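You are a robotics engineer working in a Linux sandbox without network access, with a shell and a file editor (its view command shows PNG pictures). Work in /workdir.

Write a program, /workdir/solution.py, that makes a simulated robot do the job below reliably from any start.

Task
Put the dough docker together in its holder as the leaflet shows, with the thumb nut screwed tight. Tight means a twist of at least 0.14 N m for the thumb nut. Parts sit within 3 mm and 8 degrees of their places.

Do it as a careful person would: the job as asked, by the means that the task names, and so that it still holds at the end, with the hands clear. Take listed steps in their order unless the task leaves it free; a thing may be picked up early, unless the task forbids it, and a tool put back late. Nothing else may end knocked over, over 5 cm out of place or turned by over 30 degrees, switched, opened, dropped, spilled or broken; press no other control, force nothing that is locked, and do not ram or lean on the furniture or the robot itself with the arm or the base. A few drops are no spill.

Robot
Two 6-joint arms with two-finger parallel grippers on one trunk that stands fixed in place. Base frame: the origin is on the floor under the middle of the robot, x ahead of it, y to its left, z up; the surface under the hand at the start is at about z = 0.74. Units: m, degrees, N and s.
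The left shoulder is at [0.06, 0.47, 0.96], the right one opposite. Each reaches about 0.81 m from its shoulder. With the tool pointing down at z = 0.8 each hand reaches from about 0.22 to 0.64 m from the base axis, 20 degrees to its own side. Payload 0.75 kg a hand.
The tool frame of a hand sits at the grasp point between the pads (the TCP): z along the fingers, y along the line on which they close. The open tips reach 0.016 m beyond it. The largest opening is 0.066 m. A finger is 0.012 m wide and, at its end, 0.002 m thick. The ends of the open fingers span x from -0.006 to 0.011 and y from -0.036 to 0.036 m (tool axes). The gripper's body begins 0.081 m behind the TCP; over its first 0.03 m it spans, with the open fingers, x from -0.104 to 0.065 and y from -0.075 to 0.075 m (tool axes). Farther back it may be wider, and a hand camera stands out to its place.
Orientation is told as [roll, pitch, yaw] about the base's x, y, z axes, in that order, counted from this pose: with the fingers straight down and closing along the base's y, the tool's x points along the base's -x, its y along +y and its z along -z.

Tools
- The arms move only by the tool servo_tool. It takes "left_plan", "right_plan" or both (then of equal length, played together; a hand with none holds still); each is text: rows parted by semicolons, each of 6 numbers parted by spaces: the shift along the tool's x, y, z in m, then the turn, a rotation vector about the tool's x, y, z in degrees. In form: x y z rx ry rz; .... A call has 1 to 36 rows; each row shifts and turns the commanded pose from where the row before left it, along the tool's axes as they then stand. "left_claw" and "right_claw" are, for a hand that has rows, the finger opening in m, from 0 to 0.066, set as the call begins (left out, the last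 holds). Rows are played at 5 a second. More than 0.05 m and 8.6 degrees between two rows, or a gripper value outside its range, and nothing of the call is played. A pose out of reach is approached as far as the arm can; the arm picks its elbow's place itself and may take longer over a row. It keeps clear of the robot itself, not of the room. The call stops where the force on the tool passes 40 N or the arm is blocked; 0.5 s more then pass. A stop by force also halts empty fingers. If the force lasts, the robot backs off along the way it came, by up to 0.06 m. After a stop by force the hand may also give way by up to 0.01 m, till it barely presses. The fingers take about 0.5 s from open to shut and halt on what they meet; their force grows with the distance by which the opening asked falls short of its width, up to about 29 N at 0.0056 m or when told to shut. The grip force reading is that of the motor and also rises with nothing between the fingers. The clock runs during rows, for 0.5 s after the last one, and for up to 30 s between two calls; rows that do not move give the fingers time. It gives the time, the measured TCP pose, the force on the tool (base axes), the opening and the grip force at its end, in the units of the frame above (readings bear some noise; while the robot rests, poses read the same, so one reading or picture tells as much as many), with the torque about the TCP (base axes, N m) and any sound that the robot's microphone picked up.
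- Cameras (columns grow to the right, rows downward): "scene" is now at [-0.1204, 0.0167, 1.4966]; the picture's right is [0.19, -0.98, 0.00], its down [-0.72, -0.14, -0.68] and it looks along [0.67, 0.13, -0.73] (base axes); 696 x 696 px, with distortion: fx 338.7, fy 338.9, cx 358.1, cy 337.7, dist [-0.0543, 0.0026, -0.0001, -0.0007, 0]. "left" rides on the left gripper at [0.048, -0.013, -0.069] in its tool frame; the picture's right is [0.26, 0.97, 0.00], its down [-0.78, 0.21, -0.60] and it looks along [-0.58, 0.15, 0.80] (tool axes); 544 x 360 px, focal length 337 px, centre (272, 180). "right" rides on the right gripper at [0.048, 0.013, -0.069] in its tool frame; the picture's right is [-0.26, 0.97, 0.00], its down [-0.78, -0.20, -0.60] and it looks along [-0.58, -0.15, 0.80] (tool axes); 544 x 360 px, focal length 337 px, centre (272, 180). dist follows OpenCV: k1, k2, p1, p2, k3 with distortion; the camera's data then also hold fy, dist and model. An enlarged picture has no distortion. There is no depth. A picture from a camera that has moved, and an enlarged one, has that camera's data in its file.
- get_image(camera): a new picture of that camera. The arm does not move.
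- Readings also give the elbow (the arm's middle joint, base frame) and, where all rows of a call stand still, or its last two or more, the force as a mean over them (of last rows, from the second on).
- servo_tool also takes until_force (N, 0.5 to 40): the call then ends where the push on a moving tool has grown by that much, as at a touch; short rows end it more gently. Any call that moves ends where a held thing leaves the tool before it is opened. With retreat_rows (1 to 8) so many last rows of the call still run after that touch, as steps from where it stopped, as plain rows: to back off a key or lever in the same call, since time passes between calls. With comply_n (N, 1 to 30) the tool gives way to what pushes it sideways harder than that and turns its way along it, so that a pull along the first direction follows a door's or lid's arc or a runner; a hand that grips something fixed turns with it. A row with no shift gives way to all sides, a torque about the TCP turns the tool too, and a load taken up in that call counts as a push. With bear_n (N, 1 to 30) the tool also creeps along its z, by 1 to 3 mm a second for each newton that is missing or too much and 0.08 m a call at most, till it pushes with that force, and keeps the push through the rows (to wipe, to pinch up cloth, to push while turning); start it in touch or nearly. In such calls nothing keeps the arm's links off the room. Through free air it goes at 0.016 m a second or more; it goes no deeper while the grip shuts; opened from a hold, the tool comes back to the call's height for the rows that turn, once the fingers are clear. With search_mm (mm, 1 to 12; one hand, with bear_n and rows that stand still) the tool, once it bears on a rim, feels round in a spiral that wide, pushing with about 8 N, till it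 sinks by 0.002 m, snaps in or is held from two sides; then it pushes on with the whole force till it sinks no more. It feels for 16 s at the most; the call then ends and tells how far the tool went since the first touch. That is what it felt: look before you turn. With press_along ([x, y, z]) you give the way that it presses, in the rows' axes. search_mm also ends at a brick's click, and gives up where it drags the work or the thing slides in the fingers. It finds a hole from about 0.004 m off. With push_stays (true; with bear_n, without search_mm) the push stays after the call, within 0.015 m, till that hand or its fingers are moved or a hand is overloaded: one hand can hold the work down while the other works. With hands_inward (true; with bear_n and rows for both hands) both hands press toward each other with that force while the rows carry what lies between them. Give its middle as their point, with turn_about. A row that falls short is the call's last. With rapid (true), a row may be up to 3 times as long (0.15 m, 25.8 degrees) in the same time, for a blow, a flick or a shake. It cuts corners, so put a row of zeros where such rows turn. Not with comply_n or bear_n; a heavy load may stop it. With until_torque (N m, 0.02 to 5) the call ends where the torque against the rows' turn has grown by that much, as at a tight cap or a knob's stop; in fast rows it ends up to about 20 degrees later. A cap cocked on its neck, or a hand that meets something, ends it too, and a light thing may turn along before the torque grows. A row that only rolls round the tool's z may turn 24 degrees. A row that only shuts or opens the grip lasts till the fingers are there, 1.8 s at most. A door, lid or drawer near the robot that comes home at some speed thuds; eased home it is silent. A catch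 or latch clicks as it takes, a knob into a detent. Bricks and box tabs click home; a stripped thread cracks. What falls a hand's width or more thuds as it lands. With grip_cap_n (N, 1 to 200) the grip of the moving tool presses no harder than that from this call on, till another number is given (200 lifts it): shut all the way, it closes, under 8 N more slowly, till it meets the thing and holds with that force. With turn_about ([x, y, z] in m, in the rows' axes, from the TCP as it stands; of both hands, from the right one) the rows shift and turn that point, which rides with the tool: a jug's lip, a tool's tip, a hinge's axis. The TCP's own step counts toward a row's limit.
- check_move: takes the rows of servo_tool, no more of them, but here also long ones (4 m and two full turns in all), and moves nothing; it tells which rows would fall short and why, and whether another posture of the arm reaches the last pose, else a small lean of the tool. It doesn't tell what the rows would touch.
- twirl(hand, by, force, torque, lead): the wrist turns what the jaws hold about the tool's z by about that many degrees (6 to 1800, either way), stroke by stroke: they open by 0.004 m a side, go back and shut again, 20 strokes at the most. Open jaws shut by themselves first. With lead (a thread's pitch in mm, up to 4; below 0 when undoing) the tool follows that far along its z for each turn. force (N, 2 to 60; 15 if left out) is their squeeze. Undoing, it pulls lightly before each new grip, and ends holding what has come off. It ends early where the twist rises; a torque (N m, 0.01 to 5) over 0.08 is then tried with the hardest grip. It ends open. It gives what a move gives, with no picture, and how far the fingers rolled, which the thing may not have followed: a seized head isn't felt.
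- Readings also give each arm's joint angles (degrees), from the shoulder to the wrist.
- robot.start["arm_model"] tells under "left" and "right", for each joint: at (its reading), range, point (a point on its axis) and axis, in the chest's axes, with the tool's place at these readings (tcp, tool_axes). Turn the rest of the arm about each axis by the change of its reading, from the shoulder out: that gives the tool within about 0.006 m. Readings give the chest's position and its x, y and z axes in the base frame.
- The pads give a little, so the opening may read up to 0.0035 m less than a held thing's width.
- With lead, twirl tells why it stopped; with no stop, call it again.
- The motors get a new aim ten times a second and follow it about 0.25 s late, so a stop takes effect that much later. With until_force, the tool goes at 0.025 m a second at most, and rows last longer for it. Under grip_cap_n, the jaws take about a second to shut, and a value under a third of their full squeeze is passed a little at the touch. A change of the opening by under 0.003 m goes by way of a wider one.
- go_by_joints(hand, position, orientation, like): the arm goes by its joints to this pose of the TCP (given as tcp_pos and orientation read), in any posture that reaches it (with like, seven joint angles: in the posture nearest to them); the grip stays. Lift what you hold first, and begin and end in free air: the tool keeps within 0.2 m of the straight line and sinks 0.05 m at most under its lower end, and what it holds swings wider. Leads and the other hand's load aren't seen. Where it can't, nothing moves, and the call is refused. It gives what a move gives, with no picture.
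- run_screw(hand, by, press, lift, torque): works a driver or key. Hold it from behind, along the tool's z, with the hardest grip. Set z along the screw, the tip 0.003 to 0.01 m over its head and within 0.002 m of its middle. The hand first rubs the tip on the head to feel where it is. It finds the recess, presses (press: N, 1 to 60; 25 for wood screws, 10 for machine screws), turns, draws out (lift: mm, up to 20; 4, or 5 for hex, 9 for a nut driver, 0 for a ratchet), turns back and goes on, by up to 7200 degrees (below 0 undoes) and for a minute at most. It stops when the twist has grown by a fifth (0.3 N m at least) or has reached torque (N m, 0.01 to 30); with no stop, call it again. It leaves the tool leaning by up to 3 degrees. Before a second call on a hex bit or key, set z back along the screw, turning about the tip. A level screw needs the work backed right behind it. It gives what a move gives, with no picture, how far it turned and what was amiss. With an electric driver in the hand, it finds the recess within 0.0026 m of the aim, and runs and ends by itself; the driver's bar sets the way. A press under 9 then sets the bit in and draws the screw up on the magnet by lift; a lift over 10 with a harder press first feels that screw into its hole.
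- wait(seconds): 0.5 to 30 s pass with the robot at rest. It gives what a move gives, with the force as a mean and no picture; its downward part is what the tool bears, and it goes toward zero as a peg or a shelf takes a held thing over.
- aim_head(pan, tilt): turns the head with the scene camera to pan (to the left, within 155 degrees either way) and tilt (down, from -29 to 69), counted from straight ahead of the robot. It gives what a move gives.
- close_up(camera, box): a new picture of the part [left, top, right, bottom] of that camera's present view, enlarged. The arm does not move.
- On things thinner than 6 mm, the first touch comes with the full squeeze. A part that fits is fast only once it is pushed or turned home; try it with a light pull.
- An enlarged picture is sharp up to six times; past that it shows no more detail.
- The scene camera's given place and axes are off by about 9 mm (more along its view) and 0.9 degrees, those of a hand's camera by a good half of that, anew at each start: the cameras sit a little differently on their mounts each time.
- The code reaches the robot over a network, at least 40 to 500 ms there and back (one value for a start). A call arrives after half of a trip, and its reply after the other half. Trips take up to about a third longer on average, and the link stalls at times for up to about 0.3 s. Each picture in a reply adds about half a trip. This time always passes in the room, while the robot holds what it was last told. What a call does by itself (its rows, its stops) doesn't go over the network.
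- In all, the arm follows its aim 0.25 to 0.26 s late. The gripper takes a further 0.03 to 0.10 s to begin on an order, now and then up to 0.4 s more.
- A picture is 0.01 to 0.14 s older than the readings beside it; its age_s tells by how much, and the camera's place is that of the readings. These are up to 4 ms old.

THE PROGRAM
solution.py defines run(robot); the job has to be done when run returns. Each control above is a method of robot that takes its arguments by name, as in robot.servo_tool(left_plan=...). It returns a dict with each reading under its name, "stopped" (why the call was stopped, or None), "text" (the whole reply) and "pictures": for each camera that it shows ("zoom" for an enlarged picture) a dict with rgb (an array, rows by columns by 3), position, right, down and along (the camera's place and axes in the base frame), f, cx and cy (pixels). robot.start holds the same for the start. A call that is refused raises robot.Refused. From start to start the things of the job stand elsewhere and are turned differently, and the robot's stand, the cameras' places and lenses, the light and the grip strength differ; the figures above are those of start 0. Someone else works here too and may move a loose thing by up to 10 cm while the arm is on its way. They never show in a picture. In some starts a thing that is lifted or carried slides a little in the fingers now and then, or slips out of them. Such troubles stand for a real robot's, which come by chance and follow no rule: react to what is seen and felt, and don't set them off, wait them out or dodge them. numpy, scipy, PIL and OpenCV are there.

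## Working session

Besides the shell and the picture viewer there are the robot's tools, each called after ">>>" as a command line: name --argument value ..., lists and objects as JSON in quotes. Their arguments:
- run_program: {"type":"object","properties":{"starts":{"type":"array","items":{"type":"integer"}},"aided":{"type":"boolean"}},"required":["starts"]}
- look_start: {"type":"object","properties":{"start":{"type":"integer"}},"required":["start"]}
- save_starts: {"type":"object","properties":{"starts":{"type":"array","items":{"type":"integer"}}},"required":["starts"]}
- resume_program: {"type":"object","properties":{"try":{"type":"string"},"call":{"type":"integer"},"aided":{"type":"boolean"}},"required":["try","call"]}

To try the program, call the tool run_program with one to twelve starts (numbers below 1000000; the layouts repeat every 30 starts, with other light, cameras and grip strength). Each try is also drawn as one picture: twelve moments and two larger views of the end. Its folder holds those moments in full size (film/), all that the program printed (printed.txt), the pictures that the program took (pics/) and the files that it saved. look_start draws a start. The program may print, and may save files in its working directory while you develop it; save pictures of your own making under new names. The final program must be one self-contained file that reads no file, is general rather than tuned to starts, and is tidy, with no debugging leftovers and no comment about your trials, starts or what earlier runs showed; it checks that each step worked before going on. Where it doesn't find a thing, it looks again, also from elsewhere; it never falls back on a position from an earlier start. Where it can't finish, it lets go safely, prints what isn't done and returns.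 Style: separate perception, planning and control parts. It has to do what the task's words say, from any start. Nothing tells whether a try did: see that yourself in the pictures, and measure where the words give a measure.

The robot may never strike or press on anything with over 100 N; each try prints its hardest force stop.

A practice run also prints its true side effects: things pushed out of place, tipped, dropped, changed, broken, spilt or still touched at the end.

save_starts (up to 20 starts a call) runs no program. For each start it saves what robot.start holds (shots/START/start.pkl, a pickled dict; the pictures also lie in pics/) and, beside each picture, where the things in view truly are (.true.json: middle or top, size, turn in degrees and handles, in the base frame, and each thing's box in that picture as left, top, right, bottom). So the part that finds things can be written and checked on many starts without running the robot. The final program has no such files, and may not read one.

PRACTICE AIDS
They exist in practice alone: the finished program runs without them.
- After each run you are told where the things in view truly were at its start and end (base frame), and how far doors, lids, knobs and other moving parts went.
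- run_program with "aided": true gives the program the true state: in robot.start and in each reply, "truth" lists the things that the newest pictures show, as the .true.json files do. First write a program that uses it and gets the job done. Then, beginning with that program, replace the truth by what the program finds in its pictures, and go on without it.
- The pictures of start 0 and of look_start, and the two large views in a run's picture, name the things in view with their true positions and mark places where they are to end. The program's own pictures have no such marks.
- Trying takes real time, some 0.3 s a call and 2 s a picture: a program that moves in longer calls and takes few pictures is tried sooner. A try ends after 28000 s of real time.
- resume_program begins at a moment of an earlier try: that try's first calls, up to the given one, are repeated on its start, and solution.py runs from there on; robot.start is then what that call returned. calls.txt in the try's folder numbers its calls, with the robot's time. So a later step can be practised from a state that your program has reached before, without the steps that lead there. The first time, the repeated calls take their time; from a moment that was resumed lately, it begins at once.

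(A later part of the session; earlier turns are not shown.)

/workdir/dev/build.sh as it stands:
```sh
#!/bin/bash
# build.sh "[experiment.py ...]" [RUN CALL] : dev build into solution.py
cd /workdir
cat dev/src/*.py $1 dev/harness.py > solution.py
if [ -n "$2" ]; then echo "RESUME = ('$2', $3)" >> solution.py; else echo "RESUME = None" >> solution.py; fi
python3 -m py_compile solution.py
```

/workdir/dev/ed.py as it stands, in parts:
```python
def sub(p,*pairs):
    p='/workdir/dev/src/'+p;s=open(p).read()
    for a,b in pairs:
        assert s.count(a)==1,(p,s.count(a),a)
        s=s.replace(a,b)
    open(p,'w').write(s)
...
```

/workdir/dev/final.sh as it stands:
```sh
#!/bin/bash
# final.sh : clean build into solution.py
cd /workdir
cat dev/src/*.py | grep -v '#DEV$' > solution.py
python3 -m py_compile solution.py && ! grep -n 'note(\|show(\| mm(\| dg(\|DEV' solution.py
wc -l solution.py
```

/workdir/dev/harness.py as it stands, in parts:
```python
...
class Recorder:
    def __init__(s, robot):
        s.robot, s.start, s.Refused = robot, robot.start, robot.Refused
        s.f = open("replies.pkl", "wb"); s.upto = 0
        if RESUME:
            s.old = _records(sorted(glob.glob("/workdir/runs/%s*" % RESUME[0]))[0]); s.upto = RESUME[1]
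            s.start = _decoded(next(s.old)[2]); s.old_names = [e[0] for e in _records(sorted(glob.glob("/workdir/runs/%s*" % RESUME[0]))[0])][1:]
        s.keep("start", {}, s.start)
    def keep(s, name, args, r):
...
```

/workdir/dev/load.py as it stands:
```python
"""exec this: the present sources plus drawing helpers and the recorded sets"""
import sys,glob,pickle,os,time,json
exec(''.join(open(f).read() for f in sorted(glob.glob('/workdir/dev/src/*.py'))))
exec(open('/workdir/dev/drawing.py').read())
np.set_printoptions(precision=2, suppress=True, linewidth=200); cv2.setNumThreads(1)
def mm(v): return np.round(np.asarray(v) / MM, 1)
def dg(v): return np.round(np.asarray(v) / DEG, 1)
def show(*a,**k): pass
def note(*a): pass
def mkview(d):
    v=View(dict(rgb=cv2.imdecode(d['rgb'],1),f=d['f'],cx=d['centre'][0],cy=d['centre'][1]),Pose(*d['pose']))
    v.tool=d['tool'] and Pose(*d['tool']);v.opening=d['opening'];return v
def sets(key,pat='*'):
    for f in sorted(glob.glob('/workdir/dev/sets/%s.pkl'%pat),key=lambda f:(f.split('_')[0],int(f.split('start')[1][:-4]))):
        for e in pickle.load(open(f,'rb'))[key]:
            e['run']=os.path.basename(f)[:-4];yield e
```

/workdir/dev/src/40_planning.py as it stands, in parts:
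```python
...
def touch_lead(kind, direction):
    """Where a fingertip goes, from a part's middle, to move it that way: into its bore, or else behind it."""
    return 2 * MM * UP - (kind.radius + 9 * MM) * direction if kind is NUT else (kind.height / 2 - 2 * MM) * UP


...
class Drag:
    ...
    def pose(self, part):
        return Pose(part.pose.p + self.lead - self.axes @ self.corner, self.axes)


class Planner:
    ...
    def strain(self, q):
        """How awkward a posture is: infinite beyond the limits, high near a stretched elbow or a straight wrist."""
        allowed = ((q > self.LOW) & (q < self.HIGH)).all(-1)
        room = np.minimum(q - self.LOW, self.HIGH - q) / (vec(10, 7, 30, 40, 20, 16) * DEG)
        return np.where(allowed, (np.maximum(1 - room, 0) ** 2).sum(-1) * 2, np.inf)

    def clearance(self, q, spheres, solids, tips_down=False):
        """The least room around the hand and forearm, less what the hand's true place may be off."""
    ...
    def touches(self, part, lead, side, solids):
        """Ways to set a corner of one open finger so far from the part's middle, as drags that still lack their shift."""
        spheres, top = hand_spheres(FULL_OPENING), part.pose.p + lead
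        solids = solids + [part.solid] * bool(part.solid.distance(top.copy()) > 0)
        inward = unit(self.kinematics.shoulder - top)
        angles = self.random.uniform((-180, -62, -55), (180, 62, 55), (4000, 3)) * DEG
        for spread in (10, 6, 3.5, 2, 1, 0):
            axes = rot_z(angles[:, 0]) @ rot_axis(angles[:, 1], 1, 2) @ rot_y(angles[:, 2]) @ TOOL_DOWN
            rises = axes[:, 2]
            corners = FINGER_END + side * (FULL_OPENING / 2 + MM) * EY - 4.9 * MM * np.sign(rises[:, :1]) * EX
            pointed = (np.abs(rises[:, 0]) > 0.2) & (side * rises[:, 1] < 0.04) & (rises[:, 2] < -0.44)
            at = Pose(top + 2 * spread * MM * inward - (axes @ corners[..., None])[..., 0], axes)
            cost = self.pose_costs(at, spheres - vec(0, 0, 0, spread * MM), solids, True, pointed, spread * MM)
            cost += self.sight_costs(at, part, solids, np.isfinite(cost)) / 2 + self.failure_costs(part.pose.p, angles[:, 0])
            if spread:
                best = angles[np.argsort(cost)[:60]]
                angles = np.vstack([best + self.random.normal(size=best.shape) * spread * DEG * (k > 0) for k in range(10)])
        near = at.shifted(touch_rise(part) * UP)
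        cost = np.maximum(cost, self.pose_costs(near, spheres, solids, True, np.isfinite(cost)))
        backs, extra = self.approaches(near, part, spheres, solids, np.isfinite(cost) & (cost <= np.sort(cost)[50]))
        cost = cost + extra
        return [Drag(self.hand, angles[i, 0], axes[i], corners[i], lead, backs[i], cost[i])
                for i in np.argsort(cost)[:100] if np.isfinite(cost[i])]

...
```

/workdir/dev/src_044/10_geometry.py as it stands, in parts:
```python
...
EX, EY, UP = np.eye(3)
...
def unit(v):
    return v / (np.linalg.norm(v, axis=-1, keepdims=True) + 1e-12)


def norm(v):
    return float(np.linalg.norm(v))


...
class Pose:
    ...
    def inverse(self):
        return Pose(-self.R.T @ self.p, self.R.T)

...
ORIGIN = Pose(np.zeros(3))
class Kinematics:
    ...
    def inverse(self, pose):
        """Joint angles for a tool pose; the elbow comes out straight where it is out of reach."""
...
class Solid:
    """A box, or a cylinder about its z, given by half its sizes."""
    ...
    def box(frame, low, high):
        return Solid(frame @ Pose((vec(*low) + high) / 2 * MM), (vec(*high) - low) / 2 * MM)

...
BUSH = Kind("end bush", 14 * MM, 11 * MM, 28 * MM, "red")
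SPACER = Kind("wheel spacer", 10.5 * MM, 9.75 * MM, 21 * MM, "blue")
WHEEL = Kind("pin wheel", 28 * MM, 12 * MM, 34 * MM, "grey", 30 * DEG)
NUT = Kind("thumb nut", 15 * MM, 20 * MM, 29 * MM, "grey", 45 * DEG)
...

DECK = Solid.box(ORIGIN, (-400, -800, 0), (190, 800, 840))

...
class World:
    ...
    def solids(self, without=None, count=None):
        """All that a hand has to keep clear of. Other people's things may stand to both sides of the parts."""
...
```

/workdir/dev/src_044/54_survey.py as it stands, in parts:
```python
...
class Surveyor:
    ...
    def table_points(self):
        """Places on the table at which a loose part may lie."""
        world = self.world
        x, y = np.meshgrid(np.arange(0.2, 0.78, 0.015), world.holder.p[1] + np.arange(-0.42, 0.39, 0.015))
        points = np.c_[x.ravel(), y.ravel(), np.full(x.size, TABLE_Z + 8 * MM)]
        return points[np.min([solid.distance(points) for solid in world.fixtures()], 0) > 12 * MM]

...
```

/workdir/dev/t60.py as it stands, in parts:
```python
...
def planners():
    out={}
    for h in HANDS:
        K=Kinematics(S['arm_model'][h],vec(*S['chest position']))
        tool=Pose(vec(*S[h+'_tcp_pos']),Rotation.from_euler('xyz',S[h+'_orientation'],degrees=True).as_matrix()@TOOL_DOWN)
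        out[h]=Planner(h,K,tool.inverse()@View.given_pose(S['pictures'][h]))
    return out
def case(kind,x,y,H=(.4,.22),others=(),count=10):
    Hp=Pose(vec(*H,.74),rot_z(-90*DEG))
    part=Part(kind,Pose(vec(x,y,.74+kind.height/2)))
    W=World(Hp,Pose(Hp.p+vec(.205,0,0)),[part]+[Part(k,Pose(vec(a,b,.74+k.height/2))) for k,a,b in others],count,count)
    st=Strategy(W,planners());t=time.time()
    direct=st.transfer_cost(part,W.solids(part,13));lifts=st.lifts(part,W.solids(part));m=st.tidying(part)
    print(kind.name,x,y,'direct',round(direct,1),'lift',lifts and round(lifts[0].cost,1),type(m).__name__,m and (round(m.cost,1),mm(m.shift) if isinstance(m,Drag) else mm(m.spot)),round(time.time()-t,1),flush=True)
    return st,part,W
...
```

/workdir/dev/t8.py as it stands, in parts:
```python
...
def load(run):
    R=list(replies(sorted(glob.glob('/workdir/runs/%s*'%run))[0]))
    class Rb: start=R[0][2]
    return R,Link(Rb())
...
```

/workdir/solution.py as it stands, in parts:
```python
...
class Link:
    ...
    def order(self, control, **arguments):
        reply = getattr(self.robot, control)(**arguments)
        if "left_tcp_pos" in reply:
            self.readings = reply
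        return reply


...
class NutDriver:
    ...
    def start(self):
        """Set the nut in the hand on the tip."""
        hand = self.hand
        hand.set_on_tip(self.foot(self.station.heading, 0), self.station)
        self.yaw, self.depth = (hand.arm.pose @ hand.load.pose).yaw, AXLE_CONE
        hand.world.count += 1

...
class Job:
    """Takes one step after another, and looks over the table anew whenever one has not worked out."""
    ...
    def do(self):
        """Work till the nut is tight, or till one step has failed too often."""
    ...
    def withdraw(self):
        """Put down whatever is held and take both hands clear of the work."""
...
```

```bash
cd /workdir; cat > /tmp/d2.py <<'EOF'
import sys; sys.argv.append('x')
exec(open('/workdir/dev/t60.py').read())
O=[(WHEEL,.226,.218),(BUSH,.304,.217),(NUT,.302,-.017)]
st,part,W=case(SPACER,.197,.296,others=O)
pl=st.planners['left'];pc=pl.pose_costs
def spy(poses,spheres,solids,tips_down=False,live=None,spare=0):
    q=pl.kinematics.inverse(poses);ok=np.isfinite(pl.strain(q))
    if len(q)==4000:
        v=ok&live;print(ok.sum(),live.sum(),v.sum())
        for s in solids+pl.body:
            b=pl.body;pl.body=[];print(mm(s.pose.p),(pl.clearance(q[v],spheres,[s],True)>0).sum());pl.body=b
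    return pc(poses,spheres,solids,tips_down,live,spare)
pl.pose_costs=spy
T=pl.touches(part,touch_lead(SPACER,EX),1,W.solids(part))
EOF
python3 /tmp/d2.py | cut -c1-200 | tail -9
```

```text
[304.  217.  745.5] 1063
[302. -17. 750.] 1066
[ 500. 1135.  761.] 1066
[ 760.  1210.   877.5] 1066
[ 500. -695.  761.] 1066
[ 760.  -770.   877.5] 1066
[-105.    0.  420.] 0
[ 59.9 470.  460. ] 782
[ 59.9 470.  515. ] 983
```

```bash
cd /workdir; cat > /tmp/e3.py <<'EOF'
exec(open('/workdir/dev/ed.py').read())
sub('10_geometry.py', ('DECK = Solid.box(ORIGIN, (-400, -800, 0), (190, 800, 840))', 'DECK = Solid.box(ORIGIN, (-400, -800, 0), (182, 800, 840))'))
sub('40_planning.py', ('inward = unit(self.kinematics.shoulder - top)', 'inward = unit(self.kinematics.shoulder - top) * (norm(self.kinematics.shoulder - top) > 0.6)'))
sub('54_survey.py', ('np.arange(0.2, 0.78, 0.015)', 'np.arange(0.185, 0.78, 0.015)'))
EOF
python3 /tmp/e3.py; cat > /tmp/d3.py <<'EOF'
import sys; sys.argv.append('x')
exec(open('/workdir/dev/t60.py').read())
O=[(WHEEL,.226,.218),(BUSH,.304,.217),(NUT,.302,-.017)]
if sys.argv[1]=='a':
    for x in (.197,.193,.19,.187,.184): case(SPACER,x,.296,others=O)
    for y in (-.1,0,.1,.2,.36,.42,.5): case(SPACER,.19,y)
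else:
    for x in (.197,.19): case(BUSH,x,0.1); case(NUT,x,0.1)
    for x in (.21,.2): case(WHEEL,x,0.1); case(WHEEL,x,0.35)
EOF
(python3 /tmp/d3.py a > /tmp/o1.txt &); python3 /tmp/d3.py b; cat /tmp/o1.txt
```

```text
end bush 0.197 0.1 direct inf lift 1.8 Relay (np.float64(2.0), array([270. , 320. , 745.5])) 1.1
thumb nut 0.197 0.1 direct 2.4 lift 1.4 NoneType None 0.8
end bush 0.19 0.1 direct inf lift [] Drag (np.float64(5.9), array([ 20. , -34.6,   0. ])) 4.8
thumb nut 0.19 0.1 direct inf lift [] NoneType None 28.0
pin wheel 0.21 0.1 direct 3.0 lift 2.3 NoneType None 0.3
pin wheel 0.21 0.35 direct 0.8 lift 0.1 NoneType None 0.2
pin wheel 0.2 0.1 direct 6.2 lift 3.3 NoneType None 3.5
pin wheel 0.2 0.35 direct 1.6 lift 0.9 NoneType None 0.2
wheel spacer 0.197 0.296 direct 2.4 lift 1.7 NoneType None 0.2
wheel spacer 0.193 0.296 direct 4.8 lift 3.8 NoneType None 3.6
wheel spacer 0.19 0.296 direct inf lift [] Drag (np.float64(7.6), array([34.6, 20. ,  0. ])) 3.1
wheel spacer 0.187 0.296 direct inf lift [] NoneType None 1.4
wheel spacer 0.184 0.296 direct inf lift [] NoneType None 1.2
wheel spacer 0.19 -0.1 direct inf lift [] NoneType None 2.0
wheel spacer 0.19 0 direct inf lift [] Drag (np.float64(5.9), array([20. , 34.6,  0. ])) 6.8
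wheel spacer 0.19 0.1 direct inf lift [] Drag (np.float64(5.8), array([ 20. , -34.6,   0. ])) 4.2
wheel spacer 0.19 0.2 direct inf lift [] Drag (np.float64(6.1), array([20. , 34.6,  0. ])) 2.7
wheel spacer 0.19 0.36 direct inf lift [] Drag (np.float64(5.5), array([34.6, 20. ,  0. ])) 3.2
wheel spacer 0.19 0.42 direct inf lift [] Drag (np.float64(5.5), array([34.6, 20. ,  0. ])) 2.1
wheel spacer 0.19 0.5 direct inf lift [] NoneType None 0.6
```

>>> save_starts --starts '[21]'

```text
shots/21: start.pkl, pics/000_scene.true.json, pics/000_right.true.json, pics/000_left.true.json
```

```bash
cd /workdir; cat > dev/x61.py <<'EOF'


def run(robot):
    robot.start = pickle.load(open("/workdir/shots/21/start.pkl", "rb"))
    job = Job(robot)
    job.link.order("wait", seconds=0.5)
    job.world.count = job.world.confirmed = 10
    try:
        job.do()
        print("Done")
    except job.setbacks as trouble:
        print("Not done", trouble)
    job.withdraw()
EOF
dev/build.sh dev/x61.py; sed -i 's/^        s.keep("start", {}, s.start)$/        s.keep("start", {}, {"pictures": {}, **s.start})/' solution.py
```

```text
(no output)
```

>>> resume_program --try "044_start21" --call 445 --aided false

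```text
start 21: the program ran to its end; ended at 1483 s after 348 calls; force stops 0; side effects: none; picture: runs/047_start21/film.png
truly, at the start (base frame, m): end bush middle [0.553, -0.125, 0.745], turned -114.0 degrees; pin wheel middle [0.381, 0.308, 0.746], turned -15.0 degrees; wheel spacer middle [0.312, 0.306, 0.745], turned 118.0 degrees; pin wheel middle [0.293, 0.419, 0.746], turned 88.0 degrees; wheel spacer middle [0.241, 0.354, 0.745], turned 139.0 degrees; pin wheel middle [0.226, 0.218, 0.746], turned -94.0 degrees; wheel spacer middle [0.339, -0.104, 0.745], turned -45.0 degrees; pin wheel middle [0.472, 0.26, 0.746], turned 15.0 degrees; wheel spacer middle [0.341, 0.1, 0.745], turned -114.0 degrees; pin wheel middle [0.391, 0.433, 0.746], turned -107.0 degrees; wheel spacer middle [0.506, 0.036, 0.745], turned -112.0 degrees; pin wheel middle [0.648, 0.484, 0.746], turned 105.0 degrees; end bush middle [0.304, 0.217, 0.745], turned -149.0 degrees; thumb nut middle [0.402, -0.02, 0.75], turned -119.0 degrees; rosette board middle [0.4, -0.53, 0.754], turned -90.0 degrees; clover batter mould middle [0.46, -0.33, 0.759], turned -76.0 degrees
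truly, at the end (base frame, m): pin wheel middle [0.402, 0.22, 0.838], turned -90.0 degrees; pin wheel middle [0.402, 0.22, 0.817], turned 60.0 degrees; wheel spacer middle [0.402, 0.22, 0.893], turned 42.0 degrees; pin wheel middle [0.402, 0.22, 0.904], turned 120.0 degrees; pin wheel middle [0.402, 0.22, 0.882], turned -29.0 degrees; pin wheel middle [0.401, 0.221, 0.795], turned -117.0 degrees; pin wheel middle [0.402, 0.22, 0.86], turned -123.0 degrees; end bush middle [0.403, 0.22, 0.915], turned -54.0 degrees; thumb nut middle [0.403, 0.22, 0.934], turned 14.0 degrees; tomato dip middle [0.34, 0.605, 0.755], turned -90.0 degrees; herb dip middle [0.43, 0.605, 0.755], turned -90.0 degrees; rosette board middle [0.4, -0.53, 0.754], turned -90.0 degrees; pizza box right side middle [0.356, 0.693, 0.741], turned to 0.0 degrees (shut 90.0, open 0.0); pizza box right back ear middle [0.452, 0.694, 0.741], turned to 0.0 degrees (shut 90.0, open 0.0); pizza box right front ear middle [0.258, 0.694, 0.741], turned to 0.0 degrees (shut 90.0, open 0.0); pizza box middle [0.356, 0.81, 0.741], turned -90.0 degrees
truly, parts that move: pizza box right lid wing turns from 90 (shut) to 0 (open) degrees: 0 at the start, 0 to 0 on the way, 0 at the end; pizza box right side turns from 90 (shut) to 0 (open) degrees: 0 at the start, 0 to 0 on the way, 0 at the end; pizza box right back ear turns from 90 (shut) to 0 (open) degrees: 0 at the start, 0 to 0 on the way, 0 at the end; pizza box right front ear turns from 90 (shut) to 0 (open) degrees: 0 at the start, 0 to 0 on the way, 0 at the end
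Setback with 11 parts on: the pin wheel is not where it was.
Done
```

```bash
cd /workdir; grep -n 'TROUBLE\|=== part\|tidy\|grip \|eased' runs/047_start21/trace.txt | cut -c1-170 | head -14; diff -r dev/src dev/src_044; dev/final.sh
```

```text
48:[  41  940.1] tidy wheel spacer [197.6 305.7 744.9] Drag 1.7 [28.3 28.3  0. ]
57:[  52  962.0] === part 10 wheel spacer [230.7 318.8 744.9] left heading 25.0 tilt 25.0 station 280.0 0.0 cost 0.4
68:[  65  986.7]    grip wheel spacer 20.3 9.9 [-1.7, 1.2, 0.5]
76:[  76 1003.0] === part 11 pin wheel [201.7 267.3 746. ] left heading 10.0 tilt 35.0 station 255.3 0.0 cost 2.4
84:[  83 1015.1] TROUBLE the pin wheel is not where it was
94:[  92 1049.0] === part 11 pin wheel [227.6 216.7 746. ] left heading 35.0 tilt 30.0 station 255.3 0.0 cost 0.9
109:[ 106 1078.8]    grip pin wheel 32.5 17.8 [-1.8, 4.8, 14.9]
120:[ 122 1105.0] === part 12 end bush [305.5 216.5 745.5] left heading 240.0 tilt 20.0 station 325.0 0.0 cost 0.3
132:[ 135 1126.2]    grip end bush 27.0 10.0 [-1.7, 2.6, 0.9]
140:[ 146 1141.0] === part 13 thumb nut [303.9 -19.  750. ] left heading 250.0 tilt 0.0 station 0.0 180.0 cost 0.0
168:[ 170 1178.5]    grip thumb nut 29.0 10.1 [-1.7, 3.2, 0.8]
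180:[ 186 1210.2]    grip thumb nut 29.3 15.8 [-3.8, 2.3, -0.3]
188:[ 195 1229.4]    grip thumb nut 29.0 16.3 [-1.1, 1.6, 2.1]
196:[ 204 1250.1]    grip thumb nut 29.0 15.9 [0.2, 1.2, 5.3]
diff -r dev/src/10_geometry.py dev/src_044/10_geometry.py
255c255
< DECK = Solid.box(ORIGIN, (-400, -800, 0), (182, 800, 840))
---
> DECK = Solid.box(ORIGIN, (-400, -800, 0), (190, 800, 840))
diff -r dev/src/40_planning.py dev/src_044/40_planning.py
260c260
<         inward = unit(self.kinematics.shoulder - top) * (norm(self.kinematics.shoulder - top) > 0.6)
---
>         inward = unit(self.kinematics.shoulder - top)
diff -r dev/src/54_survey.py dev/src_044/54_survey.py
104c104
<         x, y = np.meshgrid(np.arange(0.185, 0.78, 0.015), world.holder.p[1] + np.arange(-0.42, 0.39, 0.015))
---
>         x, y = np.meshgrid(np.arange(0.2, 0.78, 0.015), world.holder.p[1] + np.arange(-0.42, 0.39, 0.015))
2540 solution.py
```

```bash
cd /workdir; cp solution.py dev/solution_048.py; rm -rf dev/src_048; cp -r dev/src dev/src_048; grep -c 'DEV\|pickle\|open(' solution.py
```

```text
0
```

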